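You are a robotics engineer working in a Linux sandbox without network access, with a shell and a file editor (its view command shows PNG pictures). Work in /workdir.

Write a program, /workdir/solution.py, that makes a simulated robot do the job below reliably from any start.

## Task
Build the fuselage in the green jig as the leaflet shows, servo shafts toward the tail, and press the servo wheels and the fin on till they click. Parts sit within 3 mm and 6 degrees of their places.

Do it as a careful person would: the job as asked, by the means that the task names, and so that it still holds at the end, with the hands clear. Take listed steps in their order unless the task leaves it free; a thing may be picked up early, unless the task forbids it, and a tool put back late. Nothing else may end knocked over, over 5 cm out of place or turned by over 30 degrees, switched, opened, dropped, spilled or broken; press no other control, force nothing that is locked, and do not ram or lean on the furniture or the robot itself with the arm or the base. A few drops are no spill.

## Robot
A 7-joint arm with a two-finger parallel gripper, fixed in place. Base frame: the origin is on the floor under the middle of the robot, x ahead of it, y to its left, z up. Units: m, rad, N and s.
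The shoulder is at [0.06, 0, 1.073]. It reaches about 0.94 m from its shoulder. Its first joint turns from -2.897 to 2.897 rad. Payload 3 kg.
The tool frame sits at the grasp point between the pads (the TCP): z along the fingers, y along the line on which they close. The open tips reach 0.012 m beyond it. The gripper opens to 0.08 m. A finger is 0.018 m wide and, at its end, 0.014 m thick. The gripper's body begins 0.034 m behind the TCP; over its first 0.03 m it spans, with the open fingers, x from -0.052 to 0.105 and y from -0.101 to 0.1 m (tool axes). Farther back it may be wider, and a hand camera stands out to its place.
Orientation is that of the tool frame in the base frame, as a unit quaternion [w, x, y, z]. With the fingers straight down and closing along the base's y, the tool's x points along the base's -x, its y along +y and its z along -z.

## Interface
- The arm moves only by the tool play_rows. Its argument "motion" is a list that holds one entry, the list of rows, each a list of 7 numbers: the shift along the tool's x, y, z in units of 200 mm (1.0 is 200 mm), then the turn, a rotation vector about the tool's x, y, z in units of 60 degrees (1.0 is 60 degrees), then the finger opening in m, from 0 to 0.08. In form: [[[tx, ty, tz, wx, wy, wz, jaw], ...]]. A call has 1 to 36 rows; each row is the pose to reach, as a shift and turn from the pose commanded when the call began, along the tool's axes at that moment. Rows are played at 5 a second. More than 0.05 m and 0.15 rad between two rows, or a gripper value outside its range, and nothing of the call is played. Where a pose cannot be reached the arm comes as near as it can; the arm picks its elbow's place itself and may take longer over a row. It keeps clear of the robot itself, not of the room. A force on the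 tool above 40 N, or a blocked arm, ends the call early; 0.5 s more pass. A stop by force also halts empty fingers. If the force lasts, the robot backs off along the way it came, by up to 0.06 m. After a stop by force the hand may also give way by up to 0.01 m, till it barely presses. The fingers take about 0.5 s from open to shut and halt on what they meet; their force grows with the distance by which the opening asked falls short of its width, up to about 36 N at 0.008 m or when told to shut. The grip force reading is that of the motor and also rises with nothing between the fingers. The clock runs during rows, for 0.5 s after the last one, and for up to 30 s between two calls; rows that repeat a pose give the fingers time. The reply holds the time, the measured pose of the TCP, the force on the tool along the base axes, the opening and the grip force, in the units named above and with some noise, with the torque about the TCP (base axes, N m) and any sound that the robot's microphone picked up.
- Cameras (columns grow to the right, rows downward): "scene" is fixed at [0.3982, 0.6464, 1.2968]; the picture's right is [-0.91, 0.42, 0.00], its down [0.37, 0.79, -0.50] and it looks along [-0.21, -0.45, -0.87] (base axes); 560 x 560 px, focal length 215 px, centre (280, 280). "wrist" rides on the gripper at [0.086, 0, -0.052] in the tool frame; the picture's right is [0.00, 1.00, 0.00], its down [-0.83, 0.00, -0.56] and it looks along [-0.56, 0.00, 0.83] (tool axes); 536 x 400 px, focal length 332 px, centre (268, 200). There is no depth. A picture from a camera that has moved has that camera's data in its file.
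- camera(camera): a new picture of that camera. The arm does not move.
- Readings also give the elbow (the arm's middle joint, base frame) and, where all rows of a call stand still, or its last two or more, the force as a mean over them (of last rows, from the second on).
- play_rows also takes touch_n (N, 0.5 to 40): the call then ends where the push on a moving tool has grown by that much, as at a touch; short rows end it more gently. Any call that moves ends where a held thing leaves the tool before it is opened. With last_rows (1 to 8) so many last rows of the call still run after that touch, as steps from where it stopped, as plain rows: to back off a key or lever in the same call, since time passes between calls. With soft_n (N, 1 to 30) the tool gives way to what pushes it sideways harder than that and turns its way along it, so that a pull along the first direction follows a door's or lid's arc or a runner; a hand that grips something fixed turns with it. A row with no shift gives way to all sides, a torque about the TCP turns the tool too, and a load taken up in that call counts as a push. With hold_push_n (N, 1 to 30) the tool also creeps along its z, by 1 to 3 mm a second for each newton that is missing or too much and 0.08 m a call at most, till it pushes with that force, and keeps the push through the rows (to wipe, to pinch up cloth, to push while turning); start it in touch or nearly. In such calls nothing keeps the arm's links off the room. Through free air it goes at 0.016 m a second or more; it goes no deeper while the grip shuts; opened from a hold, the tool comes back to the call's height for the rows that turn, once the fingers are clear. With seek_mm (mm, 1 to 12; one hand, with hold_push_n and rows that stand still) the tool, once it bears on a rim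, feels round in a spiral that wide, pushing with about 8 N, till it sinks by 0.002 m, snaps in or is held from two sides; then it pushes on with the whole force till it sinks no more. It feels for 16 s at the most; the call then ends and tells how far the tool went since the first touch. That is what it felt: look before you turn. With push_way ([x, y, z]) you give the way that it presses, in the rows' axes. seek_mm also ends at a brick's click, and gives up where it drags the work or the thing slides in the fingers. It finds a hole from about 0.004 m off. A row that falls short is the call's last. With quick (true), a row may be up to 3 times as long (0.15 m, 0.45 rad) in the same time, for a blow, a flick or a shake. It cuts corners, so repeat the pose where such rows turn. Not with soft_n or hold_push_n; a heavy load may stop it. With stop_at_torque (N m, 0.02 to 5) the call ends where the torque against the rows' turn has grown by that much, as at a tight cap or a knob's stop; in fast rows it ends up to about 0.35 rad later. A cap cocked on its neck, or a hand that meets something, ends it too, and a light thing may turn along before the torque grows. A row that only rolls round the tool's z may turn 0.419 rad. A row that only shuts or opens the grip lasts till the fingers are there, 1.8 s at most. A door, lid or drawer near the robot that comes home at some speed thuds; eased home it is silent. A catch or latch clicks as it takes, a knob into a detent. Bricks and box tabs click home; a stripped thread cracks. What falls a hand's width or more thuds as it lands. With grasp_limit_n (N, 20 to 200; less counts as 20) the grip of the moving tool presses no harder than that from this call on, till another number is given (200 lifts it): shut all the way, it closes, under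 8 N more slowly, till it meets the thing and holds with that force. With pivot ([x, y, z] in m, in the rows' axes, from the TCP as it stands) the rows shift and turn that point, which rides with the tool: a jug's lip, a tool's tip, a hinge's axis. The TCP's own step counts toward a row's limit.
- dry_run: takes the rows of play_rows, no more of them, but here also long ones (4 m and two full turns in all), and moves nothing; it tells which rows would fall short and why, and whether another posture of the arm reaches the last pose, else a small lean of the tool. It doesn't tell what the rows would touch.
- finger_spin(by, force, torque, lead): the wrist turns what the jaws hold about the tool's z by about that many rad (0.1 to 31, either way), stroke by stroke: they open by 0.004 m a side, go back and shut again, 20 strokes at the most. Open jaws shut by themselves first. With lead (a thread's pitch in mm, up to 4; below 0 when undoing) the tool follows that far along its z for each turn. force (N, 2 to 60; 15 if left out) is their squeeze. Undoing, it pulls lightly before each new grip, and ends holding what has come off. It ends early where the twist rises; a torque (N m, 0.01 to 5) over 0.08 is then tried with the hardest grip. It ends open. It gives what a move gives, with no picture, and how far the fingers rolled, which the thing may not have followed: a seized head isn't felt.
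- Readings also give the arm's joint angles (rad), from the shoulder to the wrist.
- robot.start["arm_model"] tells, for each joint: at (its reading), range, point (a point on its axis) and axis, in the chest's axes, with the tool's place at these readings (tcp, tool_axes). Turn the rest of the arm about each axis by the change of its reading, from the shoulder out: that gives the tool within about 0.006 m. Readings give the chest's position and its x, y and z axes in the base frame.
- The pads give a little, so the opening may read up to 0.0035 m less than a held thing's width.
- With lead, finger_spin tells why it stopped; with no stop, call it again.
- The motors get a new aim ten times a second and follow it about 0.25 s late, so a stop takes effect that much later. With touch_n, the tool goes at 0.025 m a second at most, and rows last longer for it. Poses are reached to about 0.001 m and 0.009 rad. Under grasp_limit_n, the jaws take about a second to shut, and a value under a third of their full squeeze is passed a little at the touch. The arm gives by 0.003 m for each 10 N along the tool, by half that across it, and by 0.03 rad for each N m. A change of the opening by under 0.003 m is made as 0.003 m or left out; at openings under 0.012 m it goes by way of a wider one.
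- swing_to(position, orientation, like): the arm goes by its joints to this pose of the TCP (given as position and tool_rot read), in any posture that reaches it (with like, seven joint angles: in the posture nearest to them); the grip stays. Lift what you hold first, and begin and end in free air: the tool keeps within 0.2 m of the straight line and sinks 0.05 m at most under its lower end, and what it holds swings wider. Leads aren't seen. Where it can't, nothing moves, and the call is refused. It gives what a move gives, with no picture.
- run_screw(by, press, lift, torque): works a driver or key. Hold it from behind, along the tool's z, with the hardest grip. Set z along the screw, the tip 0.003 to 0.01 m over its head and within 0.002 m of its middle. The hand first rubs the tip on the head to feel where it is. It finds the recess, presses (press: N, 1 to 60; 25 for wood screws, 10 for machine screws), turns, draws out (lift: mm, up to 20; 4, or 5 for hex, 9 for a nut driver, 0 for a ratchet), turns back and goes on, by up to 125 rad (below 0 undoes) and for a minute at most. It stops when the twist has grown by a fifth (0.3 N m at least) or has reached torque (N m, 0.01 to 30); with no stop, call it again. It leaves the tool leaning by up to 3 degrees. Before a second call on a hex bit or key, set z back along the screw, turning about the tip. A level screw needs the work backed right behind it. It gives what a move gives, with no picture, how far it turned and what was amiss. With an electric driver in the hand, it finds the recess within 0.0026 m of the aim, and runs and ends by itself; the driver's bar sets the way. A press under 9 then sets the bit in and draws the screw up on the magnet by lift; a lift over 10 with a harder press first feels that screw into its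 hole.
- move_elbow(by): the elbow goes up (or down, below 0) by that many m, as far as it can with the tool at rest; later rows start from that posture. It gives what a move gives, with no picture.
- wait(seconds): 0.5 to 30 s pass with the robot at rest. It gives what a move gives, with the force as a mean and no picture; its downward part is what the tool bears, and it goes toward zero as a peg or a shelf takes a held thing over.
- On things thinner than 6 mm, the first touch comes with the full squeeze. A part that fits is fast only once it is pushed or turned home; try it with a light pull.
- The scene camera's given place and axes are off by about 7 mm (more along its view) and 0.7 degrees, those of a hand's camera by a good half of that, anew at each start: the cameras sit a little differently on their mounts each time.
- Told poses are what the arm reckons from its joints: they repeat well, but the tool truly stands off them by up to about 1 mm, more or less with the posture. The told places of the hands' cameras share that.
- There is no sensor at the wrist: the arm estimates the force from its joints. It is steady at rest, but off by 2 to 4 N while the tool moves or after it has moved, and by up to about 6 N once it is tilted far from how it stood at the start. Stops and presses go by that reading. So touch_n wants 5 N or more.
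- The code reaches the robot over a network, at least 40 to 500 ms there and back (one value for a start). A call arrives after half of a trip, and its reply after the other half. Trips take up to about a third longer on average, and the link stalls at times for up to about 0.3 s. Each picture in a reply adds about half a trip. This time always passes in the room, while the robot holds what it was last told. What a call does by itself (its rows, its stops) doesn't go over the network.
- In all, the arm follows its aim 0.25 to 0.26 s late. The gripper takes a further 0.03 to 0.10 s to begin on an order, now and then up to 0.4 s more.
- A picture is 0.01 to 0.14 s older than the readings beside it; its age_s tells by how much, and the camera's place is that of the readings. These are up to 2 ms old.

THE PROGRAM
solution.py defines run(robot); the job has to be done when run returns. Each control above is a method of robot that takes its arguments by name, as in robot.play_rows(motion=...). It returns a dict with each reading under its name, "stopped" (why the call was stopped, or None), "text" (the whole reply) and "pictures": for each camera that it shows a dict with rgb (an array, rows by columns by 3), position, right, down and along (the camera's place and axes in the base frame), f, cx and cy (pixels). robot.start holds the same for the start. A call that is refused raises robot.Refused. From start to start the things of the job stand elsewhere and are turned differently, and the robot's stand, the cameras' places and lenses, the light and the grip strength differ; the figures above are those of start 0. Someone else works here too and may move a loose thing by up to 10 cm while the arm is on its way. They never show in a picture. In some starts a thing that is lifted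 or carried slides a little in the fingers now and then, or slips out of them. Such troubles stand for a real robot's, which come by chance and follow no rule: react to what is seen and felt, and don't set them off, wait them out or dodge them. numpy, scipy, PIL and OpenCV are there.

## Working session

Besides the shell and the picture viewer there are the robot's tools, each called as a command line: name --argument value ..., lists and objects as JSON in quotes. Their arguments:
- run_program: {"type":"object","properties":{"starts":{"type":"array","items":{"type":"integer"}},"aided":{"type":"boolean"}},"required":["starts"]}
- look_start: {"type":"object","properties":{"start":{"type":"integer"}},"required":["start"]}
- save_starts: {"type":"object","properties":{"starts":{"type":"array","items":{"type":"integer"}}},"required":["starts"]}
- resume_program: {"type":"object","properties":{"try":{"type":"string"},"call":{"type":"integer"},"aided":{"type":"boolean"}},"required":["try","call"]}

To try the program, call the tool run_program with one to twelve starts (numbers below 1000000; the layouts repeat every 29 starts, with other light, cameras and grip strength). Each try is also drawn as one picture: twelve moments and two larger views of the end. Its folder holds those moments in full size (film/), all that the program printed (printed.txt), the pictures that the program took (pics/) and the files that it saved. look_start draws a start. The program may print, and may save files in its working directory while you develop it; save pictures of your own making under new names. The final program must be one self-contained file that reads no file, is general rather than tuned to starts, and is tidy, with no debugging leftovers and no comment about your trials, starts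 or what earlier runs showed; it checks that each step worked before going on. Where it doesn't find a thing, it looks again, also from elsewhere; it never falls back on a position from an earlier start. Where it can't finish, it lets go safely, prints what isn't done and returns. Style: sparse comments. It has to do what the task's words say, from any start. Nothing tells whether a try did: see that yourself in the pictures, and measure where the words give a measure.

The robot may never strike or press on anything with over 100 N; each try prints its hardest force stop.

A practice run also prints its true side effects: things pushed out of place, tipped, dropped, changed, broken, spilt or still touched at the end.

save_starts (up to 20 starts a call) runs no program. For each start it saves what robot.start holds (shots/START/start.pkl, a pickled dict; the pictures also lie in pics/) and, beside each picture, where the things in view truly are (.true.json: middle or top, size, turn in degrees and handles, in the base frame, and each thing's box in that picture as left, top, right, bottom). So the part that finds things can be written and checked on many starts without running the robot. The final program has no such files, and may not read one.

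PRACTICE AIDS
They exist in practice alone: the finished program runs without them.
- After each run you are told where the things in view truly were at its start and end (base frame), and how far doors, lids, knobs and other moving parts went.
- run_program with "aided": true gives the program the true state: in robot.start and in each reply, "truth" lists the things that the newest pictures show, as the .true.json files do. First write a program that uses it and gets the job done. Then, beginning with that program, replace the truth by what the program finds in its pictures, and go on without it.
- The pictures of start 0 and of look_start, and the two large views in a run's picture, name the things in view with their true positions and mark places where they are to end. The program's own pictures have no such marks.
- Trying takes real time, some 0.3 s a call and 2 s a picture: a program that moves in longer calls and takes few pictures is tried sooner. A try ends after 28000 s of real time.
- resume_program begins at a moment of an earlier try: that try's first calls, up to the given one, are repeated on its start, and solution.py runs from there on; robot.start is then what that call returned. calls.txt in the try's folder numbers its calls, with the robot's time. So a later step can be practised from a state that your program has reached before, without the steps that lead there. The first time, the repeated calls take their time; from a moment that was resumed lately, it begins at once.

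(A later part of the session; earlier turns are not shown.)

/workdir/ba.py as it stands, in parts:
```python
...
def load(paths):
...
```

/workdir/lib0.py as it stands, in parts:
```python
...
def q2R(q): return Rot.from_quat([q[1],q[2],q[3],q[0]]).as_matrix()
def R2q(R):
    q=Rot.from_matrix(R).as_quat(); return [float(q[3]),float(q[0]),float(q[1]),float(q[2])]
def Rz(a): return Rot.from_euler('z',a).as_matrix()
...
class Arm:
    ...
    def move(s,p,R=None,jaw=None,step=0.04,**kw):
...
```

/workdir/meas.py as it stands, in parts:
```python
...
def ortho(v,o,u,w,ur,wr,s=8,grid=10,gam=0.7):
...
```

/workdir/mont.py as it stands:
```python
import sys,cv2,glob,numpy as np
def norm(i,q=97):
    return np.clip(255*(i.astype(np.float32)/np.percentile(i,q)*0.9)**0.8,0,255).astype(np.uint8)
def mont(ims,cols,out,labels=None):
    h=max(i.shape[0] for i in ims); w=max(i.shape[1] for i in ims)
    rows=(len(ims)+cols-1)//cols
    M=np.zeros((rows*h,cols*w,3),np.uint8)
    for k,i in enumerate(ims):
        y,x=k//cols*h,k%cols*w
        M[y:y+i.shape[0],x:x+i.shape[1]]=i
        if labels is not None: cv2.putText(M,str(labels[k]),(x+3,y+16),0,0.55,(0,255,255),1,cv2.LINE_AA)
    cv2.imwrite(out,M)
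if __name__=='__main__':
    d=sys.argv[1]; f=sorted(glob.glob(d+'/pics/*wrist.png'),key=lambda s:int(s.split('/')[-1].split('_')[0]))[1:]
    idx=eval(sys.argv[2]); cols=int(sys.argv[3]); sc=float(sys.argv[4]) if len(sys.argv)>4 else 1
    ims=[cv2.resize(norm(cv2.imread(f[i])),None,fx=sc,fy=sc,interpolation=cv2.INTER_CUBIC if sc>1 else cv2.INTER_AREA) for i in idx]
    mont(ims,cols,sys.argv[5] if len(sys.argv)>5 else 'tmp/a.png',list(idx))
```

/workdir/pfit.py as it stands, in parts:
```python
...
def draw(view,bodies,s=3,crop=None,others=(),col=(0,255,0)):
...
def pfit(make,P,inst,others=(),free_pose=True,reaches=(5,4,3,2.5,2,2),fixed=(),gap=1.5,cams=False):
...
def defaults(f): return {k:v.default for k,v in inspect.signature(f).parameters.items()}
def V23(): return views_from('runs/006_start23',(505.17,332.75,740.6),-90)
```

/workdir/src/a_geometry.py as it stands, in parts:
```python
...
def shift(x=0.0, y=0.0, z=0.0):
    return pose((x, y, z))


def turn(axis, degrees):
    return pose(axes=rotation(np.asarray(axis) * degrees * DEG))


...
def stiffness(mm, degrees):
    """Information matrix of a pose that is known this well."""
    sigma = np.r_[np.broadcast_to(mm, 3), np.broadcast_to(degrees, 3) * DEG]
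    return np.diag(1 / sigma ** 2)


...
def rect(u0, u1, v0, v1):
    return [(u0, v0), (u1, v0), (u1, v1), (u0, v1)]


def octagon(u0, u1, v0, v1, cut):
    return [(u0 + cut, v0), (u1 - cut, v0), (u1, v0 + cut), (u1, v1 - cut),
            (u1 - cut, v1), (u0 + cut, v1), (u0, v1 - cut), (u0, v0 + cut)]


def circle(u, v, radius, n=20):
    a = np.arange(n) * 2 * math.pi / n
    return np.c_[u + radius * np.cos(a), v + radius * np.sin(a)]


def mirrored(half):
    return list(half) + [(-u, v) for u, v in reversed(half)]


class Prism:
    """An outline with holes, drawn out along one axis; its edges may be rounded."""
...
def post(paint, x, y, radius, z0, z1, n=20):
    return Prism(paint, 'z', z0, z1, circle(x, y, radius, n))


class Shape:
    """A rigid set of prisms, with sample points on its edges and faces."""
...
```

View /workdir/tmp/a.png

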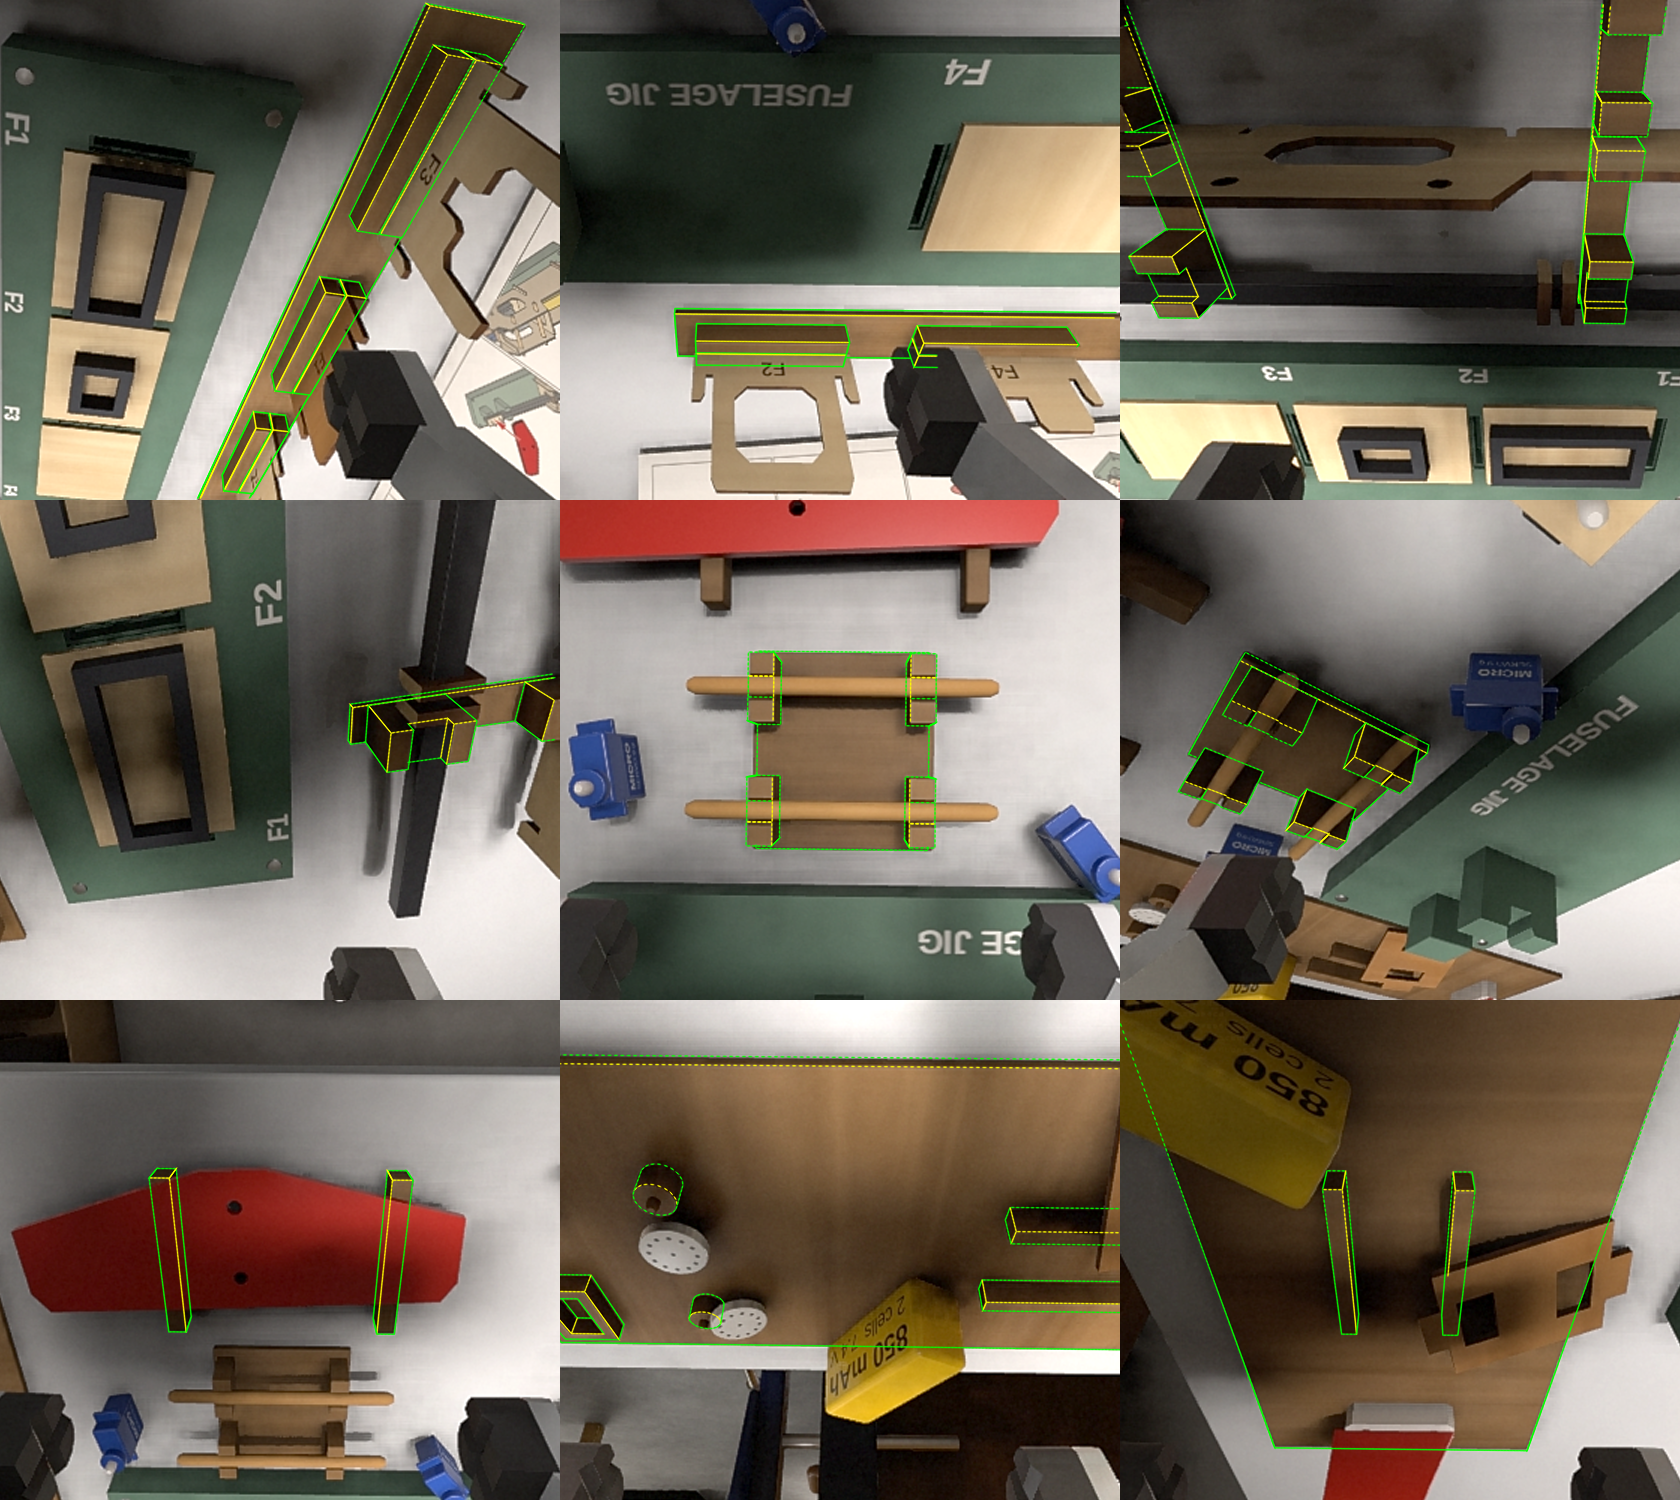

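```bash
cd /workdir
cat > tmp/t.py <<'E'
exec(open('pfit.py').read())
V=V23(); LOCK=stiffness(1e-3,1e-3); FREE=stiffness(10,10)
def servo(l=11.4,w=6,h=23,tl=16,t0=16,t1=18.5,sx=5.4,gr=5.6,gh=27,sr=2.3,sh=31.5):
    return [box('blue',-l,l,-w,w,0,h,0.6),box('blue',-tl,-l,-w,w,t0,t1,.3),box('blue',l,tl,-w,w,t0,t1,.3),post('blue',sx,0,gr,h,gh),post('white',sx,0,sr,gh,sh,12)]
def battery(l=31,w=11,h=16,r=2.5): return [box('yellow',-l,l,-w,w,-h,h,2.5)]
def receiver(l=13,w=8,h=21): return [box('grey',-l,l,-w,w,-h,h,1.5)]
def plate(l=26,w=28.5,tw=36.5,tl=10,hl=12,h0=11,h1=24,hx=0):
    o=[(-l,-w),(-tl,-w),(-tl,-tw),(tl,-tw),(tl,-w),(l,-w),(l,w),(tl,w),(tl,tw),(-tl,tw),(-tl,w),(-l,w)]
    return [Prism('ply','z',-1.5,1.5,o,[rect(hx-hl,hx+hl,h0,h1),rect(hx-hl,hx+hl,-h1,-h0)])]
def hatch(l=42.5,w=32.5,t=3,cw=17,a=-31,az=3,b=-18,bz=11,c=2,cz=20,d=28,dz=20,e=33,ez=15,pw=28,pl=38,ph=5):
    return [box('red',-l,l,-w,w,0,t,0.5),Prism('navy','y',-cw,cw,[(a,t),(e,t),(e,ez),(d,dz),(c,cz),(b,bz)],radius=1.5),box('floor',-pl,pl,-pw,pw,-ph,0)]
def fin(sl=23.5,sw=7,sc=4,sh=12,t=2,a=-23,b=28,bz=78,c=26,cz=85,d=6,sx=2.5):
    return [Prism('white','z',0,sh,[(-sl+sx,-sw),(sl-sx,-sw),(sl,-sc),(sl,sc),(sl-sx,sw),(-sl+sx,sw),(-sl,sc),(-sl,-sc)]),Prism('red','y',-t,t,[(a,sh),(b,sh),(b+1,bz),(c-2,cz),(d,cz)])]
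def boom(x0=-163,x1=163,p0=109,p1=161.5,pw=12,ph=8,c0=-68,c1=-63,c2=-58.5,c3=-53,cw=9,cl=-9,ch=9,pa=120,pb=150,pr=2.4,pt=20):
    return [box('black',x0,x1,-5,5,-5,5,.5),box('floor',p0,p1,-pw,pw,5,ph),box('ply',c0,c1,-cw,cw,cl,ch),box('ply',c2,c3,-cw,cw,cl,ch),post('white',pa,0,pr,ph,pt,12),post('white',pb,0,pr,ph,pt,12)]
def wheel(r=10.5,t=3.5,hr=4,hh=4): return [post('white',0,0,r,-t,0,24),post('white',0,0,hr,-t-hh,-t,12)]
def tail(le=-29,lw=12,tl=-8,s=86,tt=20,te=29,tw=80,h=15,r=2.9,t=2):
    return [Prism('red','z',-t,t,[(le,-lw),(tl,-s),(tt,-s),(te,-tw),(te,tw),(tt,s),(tl,s),(le,lw)],[circle(-h,0,r,8),circle(h,0,r,8)])]
def at(x,y,z,yaw,R=np.eye(4)): return shift(x+153,y+105,z)@turn(EZ,yaw)@R
jobs=[(servo,[(at(177,-172,0,128),[4,5,6,12,30,49,50,51,52]),(at(335,-198,0,100),[3,4,14,21,30,33,35,36])],(49,35)),
(battery,[(at(490,-147,20,149),[2,34,35,36,37,47,48])],(36,)),
(receiver,[(at(463,203,21,56),[41,42,43,44,45])],(43,)),
(plate,[(at(404,-69,11,103,turn(EX,-13)),[2,3,13,14,21,36,37,38,39,40,47])],(37,)),
(hatch,[(at(371,174,5,161),[39,40,41,42,43,44,45])],(42,45)),
(fin,[(at(446,8,4,0),[2,38,39,40,46,47])],(40,)),
(boom,[(at(-38,-203,26,0),[0,1,6,7,8,15,16,17,18,19,20,26,27,49,51,52,53,54,55])],(15,17)),
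(wheel,[(at(438,-215,12,0),[33,34,35,36,48])],(48,)),
(tail,[(at(273,-300,14,92),[1,2,30,31,32,33,34])],(32,))]
ims=[]
for f,inst,show in jobs:
    print(f.__name__)
    I=[[T,[V[i] for i in ids],FREE] for T,ids in inst]
    sh=Shape(f())
    for x in I: x[0]=Fit(sh,x[0],x[1],reaches=(12,8,4)).pose
    sh,P=pfit(f,defaults(f),I,reaches=(8,8,6,5,4,3,2.5,2,2),gap=1,fixed=('r',) if f==battery else ())
    ims+=[draw(V[i],[(sh,I[min(k,len(I)-1)][0])],{servo:5,wheel:6,receiver:4,plate:3,battery:3}.get(f,2),(420,420)) for k,i in enumerate(show)]
mont(ims,4,'tmp/a.png')
E
time python3 tmp/t.py
```

```text
servo
l=11.28 w=5.84 h=23.65 tl=16.05 t0=17.22 t1=17.58 sx=5.47 gr=5.53 gh=27.60 sr=2.22 sh=30.73 | score 0.53
   at [330.06 -67.07   0.37] [1.2769e+02 6.0000e-02 4.0000e-02]
   at [ 4.8856e+02 -9.2990e+01  2.5000e-01] [ 9.97e+01  1.10e-01 -3.00e-02]
battery
l=30.79 w=10.93 h=15.47 | score 0.43
   at [642.85 -42.02  20.73] [148.75   0.41  -0.72]
receiver
l=12.54 w=7.82 h=20.76 | score 0.41
   at [616.49 308.06  21.27] [56.83  0.29  0.4 ]
plate
l=26.14 w=28.74 tw=36.43 tl=10.03 hl=11.91 h0=10.58 h1=23.33 hx=0.13 | score 0.60
   at [557.4   36.09  10.83] [102.48   2.93 -12.79]
hatch
l=42.73 w=32.79 t=-0.07 cw=16.92 a=-35.53 az=3.00? b=-15.78? bz=12.96 c=3.22? cz=19.15 d=28.00? dz=19.15 e=35.14 ez=19.34 pw=32.21 pl=42.56 ph=0.12 | score 0.52
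   at [524.19 279.12   7.88] [1.6062e+02 7.8000e-01 1.0000e-02]
fin
sl=24.05 sw=7.12 sc=4.23 sh=10.99 t=2.03 a=-23.39 b=29.38 bz=76.97 c=26.44 cz=82.37 d=6.87 sx=3.04 | score 0.56
   at [600.14 114.83   4.14] [ 0.3   0.95 -0.08]
boom
x0=-163.16? x1=162.75? p0=108.96? p1=160.73? pw=11.96 ph=7.81 c0=-67.27? c1=-62.20? c2=-58.23? c3=-53.20? cw=9.51 cl=-7.99 ch=9.05 pa=119.79? pb=149.83? pr=2.53 pt=20.33 | score 0.60
   at [115.2  -98.1   25.01] [ 0.01 -0.03 -0.09]
wheel
r=10.36 t=3.51 hr=4.00? hh=4.00? | score 0.78
   at [ 591.44 -112.61   13.44] [12.45 -0.13  0.57]
tail
le=-28.88 lw=12.30 tl=-7.83 s=86.03 tt=19.90 te=29.14 tw=79.84 h=15.05 r=2.87 t=1.92 | score 0.75
   at [ 426.56 -194.83   13.86] [ 9.241e+01  4.000e-02 -6.000e-02]
real	0m4.930s
user	0m4.750s
sys	0m0.366s
```

View /workdir/tmp/a.png

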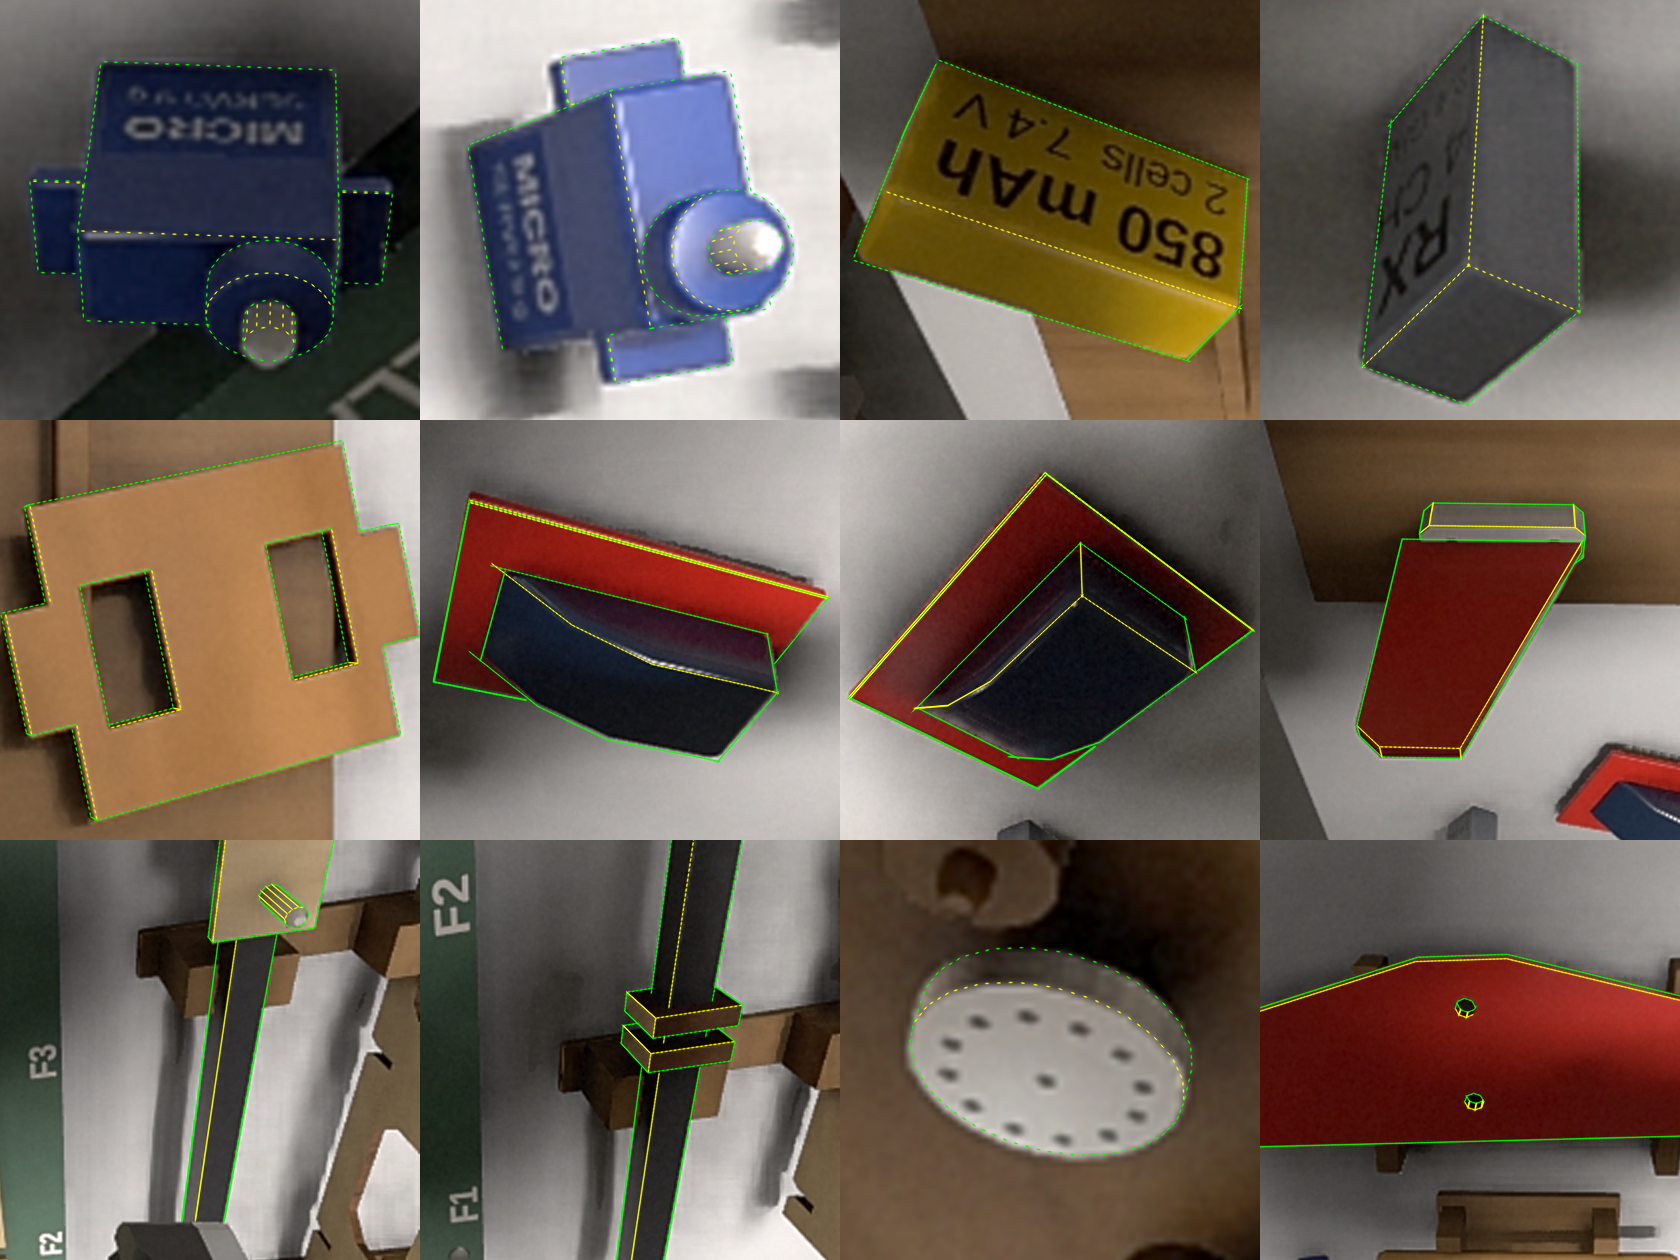

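```bash
cd /workdir; cat > src/b_models.py <<'E'


# ---------------------------------------------------------------- the kit

SLOTS = (0, 90, 180, 270)
DOWEL_HOLES = (-28, 28)


def jig():
    slots = [rect(x - 2.9, x + 2.9, -20, 20) for x in SLOTS]
    return [Prism('green', 'z', 0, 16, rect(-30, 500, -52, 52), slots),
            *[box('floor', x + 4, x + 86, -28.5, 28.5, 16, 19) for x in SLOTS[:3]],
            Prism('black', 'z', 19, 28, rect(7, 83, -18, 18), [rect(13.2, 76.8, -11.8, 11.8)]),
            Prism('black', 'z', 19, 28, rect(115, 155, -15, 15), [rect(121.2, 148.8, -8.8, 8.8)]),
            Prism('green', 'x', 402, 418, mirrored([(20, 16), (20, 47), (7.4, 47), (5.4, 44), (5.4, 38)])),
            box('green', 453, 477, -12, 12, 16, 38, 0.8)]


def racks():
    def block(*size):
        return box('rack', *size, 0.8)

    def cradle(x0, x1, y, wide, gap, top, floor):
        outline = mirrored([(wide, 4), (wide, top), (gap, top), (gap, floor)])
        return Prism('rack', 'x', x0, x1, np.add(outline, (y, 0)))

    solids = [block(-65, 370, 87, 123, 0, 4), block(380, 440, -135, -65, 0, 4), block(535, 665, -185, 150, 0, 4)]
    for x in (-15, 97, 209, 321):
        solids += [block(x - 38, x + 38, 95, 103.1, 4, 14), block(x - 38, x + 38, 106.9, 115, 4, 14)]
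    for x in (35, 205):
        solids += [block(x - 8, x + 8, -215, -78, 0, 4), cradle(x - 8, x + 8, -98, 14, 6, 26, 20)]
        solids += [cradle(x - 8, x + 8, y, 13, 2, 20, 6) for y in (-198, -153)]
    solids += [cradle(x, x + 8, y, 11, 3.4, 20, 16) for x in (380, 432) for y in (-120, -80)]
    solids += [block(x - 4, x + 4, -220, -150, 0, 12) for x in (365, 455)]
    solids += [block(x - 3, x + 3, -10, 50, 4, 14) for x in (582, 618)]
    for x in (570, 632):
        solids += [Prism('rack', 'z', 4, 12, rect(x - 17, x + 17, -173.5, -150.5),
                         [rect(x - 12.2, x + 12.2, -168.7, -155.3)]),
                   post('rack', x, -112, 6, 4, 12, 16), post('rack', x, -112, 1.6, 12, 16, 8)]
    return solids


def former(height, paint='wood', cut=(), holes=()):
    half = [(18, 0), (18, 12), (39, 12), (39, 37), (34.5, 37), (32.8, 33), (32.8, 24), (29.2, 24),
            (29.2, height - 5), (26.7, height), *cut]
    return [Prism(paint, 'x', -1.5, 1.5, mirrored(half), holes)]


def side():
    bottom = [(x + u, v) for x in (-135, -45, 45, 135)
              for u, v in ((-3.3, 0), (-1.8, 4), (-1.8, 12), (1.8, 12), (1.8, 4), (3.3, 0))]
    top = [(146, 0), (146, 36), (130, 50), (102.3, 50), (100.3, 47), (100.3, 43), (79.7, 43), (79.7, 47),
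           (77.7, 50), (62, 50), (50, 66), (-41, 66), (-51, 45), (-146, 45), (-146, 0)]
    holes = [octagon(-28, 28, 14, 40, 8), octagon(62, 118, 12, 32, 7), *[circle(x, 56, 3.5, 10) for x in DOWEL_HOLES]]
    return [Prism('wood', 'y', -1.5, 1.5, bottom + top, holes)]


def boom():
    return [box('black', -163, 163, -5, 5, -5, 5, 0.5), box('floor', 109, 161, -12, 12, 5, 8),
            *[box('ply', x, x + 5, -9.5, 9.5, -8, 9) for x in (-67, -58)],
            *[post('white', x, 0, 2.5, 8, 20.5, 14) for x in (120, 150)]]


def servo_plate():
    outline = mirrored([(10, -36.5), (10, -28.7), (26, -28.7), (26, 28.7), (10, 28.7), (10, 36.5)])
    return [Prism('ply', 'z', -1.5, 1.5, outline, [rect(-11.9, 11.9, y - 6.4, y + 6.4) for y in (-17, 17)])]


def servo():
    return [box('blue', -11.4, 11.4, -5.9, 5.9, -16, 8, 0.7), box('blue', -16, -11.4, -5.9, 5.9, 0, 2, 0.3),
            box('blue', 11.4, 16, -5.9, 5.9, 0, 2, 0.3), post('blue', 5.5, 0, 5.6, 8, 12, 16),
            post('white', 5.5, 0, 2.3, 12, 15.5, 14)]


def wheel():
    return [post('white', 0, 0, 10.4, -1.75, 1.75, 28), post('white', 0, 0, 4.2, -7.75, -1.75, 14)]


def dowel():
    return [Prism('dowel', 'y', -46, 46, circle(0, 0, 3, 14)),
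            Prism('dowel', 'y', -50, -46, circle(0, 0, 2.4, 14), radius=0.6),
            Prism('dowel', 'y', 46, 50, circle(0, 0, 2.4, 14), radius=0.6)]


def hatch():
    canopy = [(-35, 3), (35, 3), (35, 23), (3, 23), (-16, 16.5), (-35, 4.5)]
    return [box('red', -42.5, 42.5, -32.5, 32.5, 0, 3, 0.4), Prism('navy', 'y', -17, 17, canopy, radius=1.5),
            box('floor', -38, 38, -28, 28, -5, 0)]


def tailplane():
    half = [(-29, 12), (-8, 86), (20, 86), (29, 80)]
    outline = half + [(x, -y) for x, y in reversed(half)]
    return [Prism('red', 'z', -2, 2, outline, [circle(x, 0, 2.9, 14) for x in (-15, 15)])]


def fin():
    return [Prism('white', 'z', 0, 11, octagon(-24, 24, -7, 7, 3)),
            Prism('red', 'y', -2, 2, [(-23.2, 11), (29.5, 11), (31.5, 76.5), (25.8, 82), (8.2, 82)])]
E
cat > solution.py <<'E'
import sys,os
sys.path.insert(0,'/workdir')
from lib0 import *
def run(robot):
    a=Arm(robot); log=[]
    s=robot.start['pictures']['scene']
    for k in range(6):
        o=a.move(a.p+np.array([0.03*(-1)**k,-0.02,0.01*(-1)**(k//2)]),Rz(0.1)@a.R); print(((np.array(o['position'])-a.p)*1000).round(1),(Rot.from_matrix(a.R.T@q2R(o['tool_rot'])).as_rotvec()*1000).round(1),o['wrist_force'])
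        o=robot.wait(seconds=0.5); print('   ',((np.array(o['position'])-a.p)*1000).round(1),(Rot.from_matrix(a.R.T@q2R(o['tool_rot'])).as_rotvec()*1000).round(1),o['wrist_force'])
    d=robot.dry_run(motion=[[[0.1,0,0,0,0,0,0.08],[-3,0,0,0,0,0,0.08]]]); print(d)
    d=robot.dry_run(motion=[[[0.1,0,0,0,0,0,0.08]]]); print(d)
    d=robot.dry_run(motion=[[[1.2,0,0.5,0,0,0,0.08]]]); print(d)
    d=robot.dry_run(motion=[[[0,0,0,0,0,2,0.08],[0,0,0,0,0,4,0.08]]]); print(d)
    for j in (0.08,0.06,0.04,0.02,0.01,0.0):
        o=a.move(a.p,jaw=j); o=robot.wait(seconds=1); print(j,o['width'],o['grasp_force']); log.append((o,robot.camera(camera='wrist')))
    al=np.array(s['along']); C=np.array(s['position'])+al*0.26
    for k in range(4):
        # tool z along the picture's down
        z=np.array(s['down']); x=[al,np.array(s['right']),-al,-np.array(s['right'])][k]
        R=np.array([x,np.cross(z,x),z]).T; U,_,Vt=np.linalg.svd(R); R=U@Vt
        try:
            o=robot.swing_to(position=[float(v) for v in C+z*0.05],orientation=R2q(R)); print(o['text'])
            a.p=np.array(o['position']); a.R=q2R(o['tool_rot'])
            o=a.move(a.p,jaw=0.03)
            log.append((o,robot.camera(camera='scene')))
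        except robot.Refused as e: print('refused',e)
    pickle.dump(log,open('log.pkl','wb'))
E
```

```text
(no output)
```

run_program --starts '[23]'

```text
start 23: the program ran to its end; ended at 63 s after 46 calls; force stops 0; side effects: none; picture: runs/007_start23/film.png
truly, at the start (base frame, m): forked former middle [0.61, 0.347, 0.781], turned 0.0 degrees; firewall middle [0.61, 0.235, 0.772], turned 0.0 degrees; low former middle [0.61, 0.123, 0.768], turned 0.0 degrees; window former middle [0.61, 0.011, 0.781], turned 0.0 degrees; nose hatch middle [0.784, -0.192, 0.754], turned 71.0 degrees; wing dowel middle [0.385, -0.078, 0.759], turned 0.0 degrees; wing dowel middle [0.425, -0.078, 0.759], turned 0.0 degrees; fuselage side middle [0.288, 0.177, 0.775], turned -92.0 degrees; fuselage side middle [0.352, 0.215, 0.779], turned -90.0 degrees; tail boom middle [0.407, 0.217, 0.772], turned -90.0 degrees; tailplane middle [0.31, -0.094, 0.754], turned 2.0 degrees; micro servo middle [0.438, 0.002, 0.756], turned 38.0 degrees; micro servo middle [0.412, -0.156, 0.756], turned 10.0 degrees; small battery middle [0.463, -0.311, 0.76], turned 59.0 degrees; receiver middle [0.813, -0.284, 0.761], turned -34.0 degrees; servo plate middle [0.541, -0.225, 0.751], turned 13.0 degrees
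truly, at the end (base frame, m): forked former middle [0.61, 0.347, 0.781], turned 0.0 degrees; low former middle [0.61, 0.123, 0.768], turned 0.0 degrees; nose hatch middle [0.784, -0.192, 0.754], turned 71.0 degrees; wing dowel middle [0.385, -0.078, 0.759], turned 0.0 degrees; wing dowel middle [0.425, -0.078, 0.759], turned 0.0 degrees; fuselage side middle [0.288, 0.177, 0.775], turned -92.0 degrees; fuselage side middle [0.352, 0.215, 0.779], turned -90.0 degrees; tail boom middle [0.407, 0.217, 0.772], turned -90.0 degrees; tailplane middle [0.31, -0.094, 0.754], turned 2.0 degrees; micro servo middle [0.438, 0.002, 0.756], turned 38.0 degrees; micro servo middle [0.412, -0.156, 0.756], turned 10.0 degrees; small battery middle [0.463, -0.311, 0.76], turned 59.0 degrees; receiver middle [0.813, -0.284, 0.761], turned -34.0 degrees; servo plate middle [0.541, -0.225, 0.751], turned 13.0 degrees; tail fin middle [0.62, -0.272, 0.785], turned -90.0 degrees; vice jaw middle [0.379, -0.583, 0.751], slid to 0.0 (shut 0.0, open 0.08)
truly, parts that move: vice jaw slides from 0 (shut) to 80 (open) mm: 0 at the start, 0 to 0 on the way, 0 at the end
1.6]
{'stopped': None, 'text': 'would fall short: row 2 (row 2: the arm is stretched; short by 0.099 m and 0.0 rad; no clear posture reaches the last pose from here)', 'would fall short': 'row 2 (row 2: the arm is stretched; short by 0.099 m and 0.0 rad; no clear posture reaches the last pose from here)', 'pictures': {}}
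{'stopped': None, 'text': 'every row is in reach', 'every row is in reach': '', 'pictures': {}}
{'stopped': None, 'text': 'every row is in reach', 'every row is in reach': '', 'pictures': {}}
{'stopped': None, 'text': 'would fall short: row 2 (row 2: joint 2, 7 at its end (1 is at the shoulder); short by 0.002 m and 0.175 rad; another posture of the arm reaches the last pose)', 'would fall short': 'row 2 (row 2: joint 2, 7 at its end (1 is at the shoulder); short by 0.002 m and 0.175 rad; another posture of the arm reaches the last pose)', 'pictures': {}}
0.08 0.0801 0.1
0.06 0.0598 0.1
0.04 0.0399 0.0
0.02 0.0199 0.1
0.01 0.0101 0.1
0.0 0.0 27.3
clock: 42.7
position: [0.1799, -0.5075, 1.1112]
tool_rot: [0.119, 0.874, 0.385, -0.271]
wrist_force: [1.1, 0.8, -0.3]
moment: [0.04, 0.25, -0.1]
width: 0.0
grasp_force: 27.0
joint angles: [-2.138, -0.368, 0.864, 2.351, -0.346, 0.747, 1.267]
elbow: [0.147, 0.0199, 1.387]
chest position: [0.0001, -0.0, 1.073]
chest axes: [[1.0, -0.0001, 0.0], [0.0001, 1.0, 0.0], [0.0, 0.0, 1.0]]
clock: 51.4
position: [0.1797, -0.5066, 1.1112]
tool_rot: [0.276, 0.891, -0.344, -0.108]
wrist_force: [0.0, 3.3, 0.7]
moment: [-0.17, 0.1, 0.12]
width: 0.0301
grasp_force: 0.1
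joint angles: [-0.232, -0.363, -0.878, 2.286, -0.986, 1.089, -3.025]
elbow: [-0.0159, -0.0471, 1.3871]
chest position: [0.0001, -0.0, 1.073]
chest axes: [[1.0, 0.0, 0.0], [0.0, 1.0, 0.0], [0.0, 0.0, 1.0]]
clock: 56.2
position: [0.1799, -0.5072, 1.1106]
tool_rot: [-0.27, -0.384, 0.875, -0.12]
wrist_force: [0.1, -0.5, -0.3]
moment: [0.17, 0.09, -0.07]
width: 0.0301
grasp_force: 0.0
joint angles: [-1.569, -0.241, 0.339, 2.33, -0.616, 0.836, -1.684]
elbow: [0.087, 0.0, 1.3978]
chest position: [0.0001, 0.0001, 1.073]
chest axes: [[1.0, 0.0, 0.0], [0.0, 1.0, -0.0001], [0.0, 0.0001, 1.0]]
clock: 60.9
position: [0.1799, -0.5072, 1.1115]
tool_rot: [-0.108, 0.343, 0.891, -0.276]
wrist_force: [0.9, 1.1, 0.5]
moment: [0.06, 0.15, -0.06]
width: 0.0301
grasp_force: 0.1
joint angles: [-1.895, -0.291, 0.644, 2.339, -0.496, 0.792, -0.201]
elbow: [0.1161, 0.01, 1.3949]
chest position: [0.0001, -0.0, 1.073]
chest axes: [[1.0, 0.0, 0.0], [0.0, 1.0, 0.0], [0.0, 0.0, 1.0]]
```

```bash
cd /workdir; head -12 runs/007_start23/printed.txt; cat > tmp/t.py <<'E'
import sys; sys.path.insert(0,'.')
from meas import *
from lib0 import q2R
L=pickle.load(open('runs/007_start23/log.pkl','rb'))
ims=[]
for k,(o,c) in enumerate(L[6:]):
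    w=c['pictures']['scene']; R=q2R(o['tool_rot']); p=np.array(o['position'])
    v=dict(rgb=w['rgb'],f=w['f'],cx=w['cx'],cy=w['cy'],p=R.T@(w['position']-p)*1000,R=R.T@np.array([w['right'],w['down'],w['along']]).T)
    ims.append(ortho(v,(0,0,0),(0,1,0) if k%2==0 else (1,0,0),(0,0,-1),(-130,130),(-30,190),3.1,20,0.5))
mont(ims,2,'tmp/a.png')
mont([norm(c['pictures']['wrist']['rgb'][200:,:,::-1].copy()) for o,c in L[:6]],3,'tmp/b.png')
E
python3 tmp/t.py
```

```text
[-0.  -0.3  0.1] [-2.  -0.1 -2. ] [0.4, -0.6, -1.8]
    [-0.1 -0.1  0. ] [-2.  -0.1 -2. ] [0.5, -0.7, -1.7]
[-0.2 -0.1 -0.2] [-2.  -0.2 -2.3] [-1.2, 2.0, 0.4]
    [-0.1  0.  -0.1] [-2.  -0.2 -4.3] [-1.1, 1.7, 0.3]
[-0.2  0.2 -0.2] [ 0.6 -4.   0.9] [-1.9, 1.6, 1.1]
    [-0.2  0.2 -0.1] [ 0.9 -5.9  2.9] [-1.8, 1.5, 1.1]
[ 0.2 -0.1 -0.2] [ 2.8 -3.5  5.6] [1.7, -0.2, -1.2]
    [-0.1  0.3 -0.3] [ 2.8 -3.5 -2.6] [1.7, 1.4, -0.5]
[-0.1 -0.3 -0.5] [ 0.5 -1.9  0.8] [-1.0, -0.7, 0.7]
    [-0.2 -0.3 -0.5] [ 1.  -3.9  2.8] [-0.9, -0.6, 0.7]
[-0.3  0.2  0.2] [ 3.1 -3.2 -1.1] [0.5, 1.5, -1.5]
    [-0.2  0.4  0. ] [ 2.5 -1.3 -1.1] [0.5, 1.3, -1.6]
```

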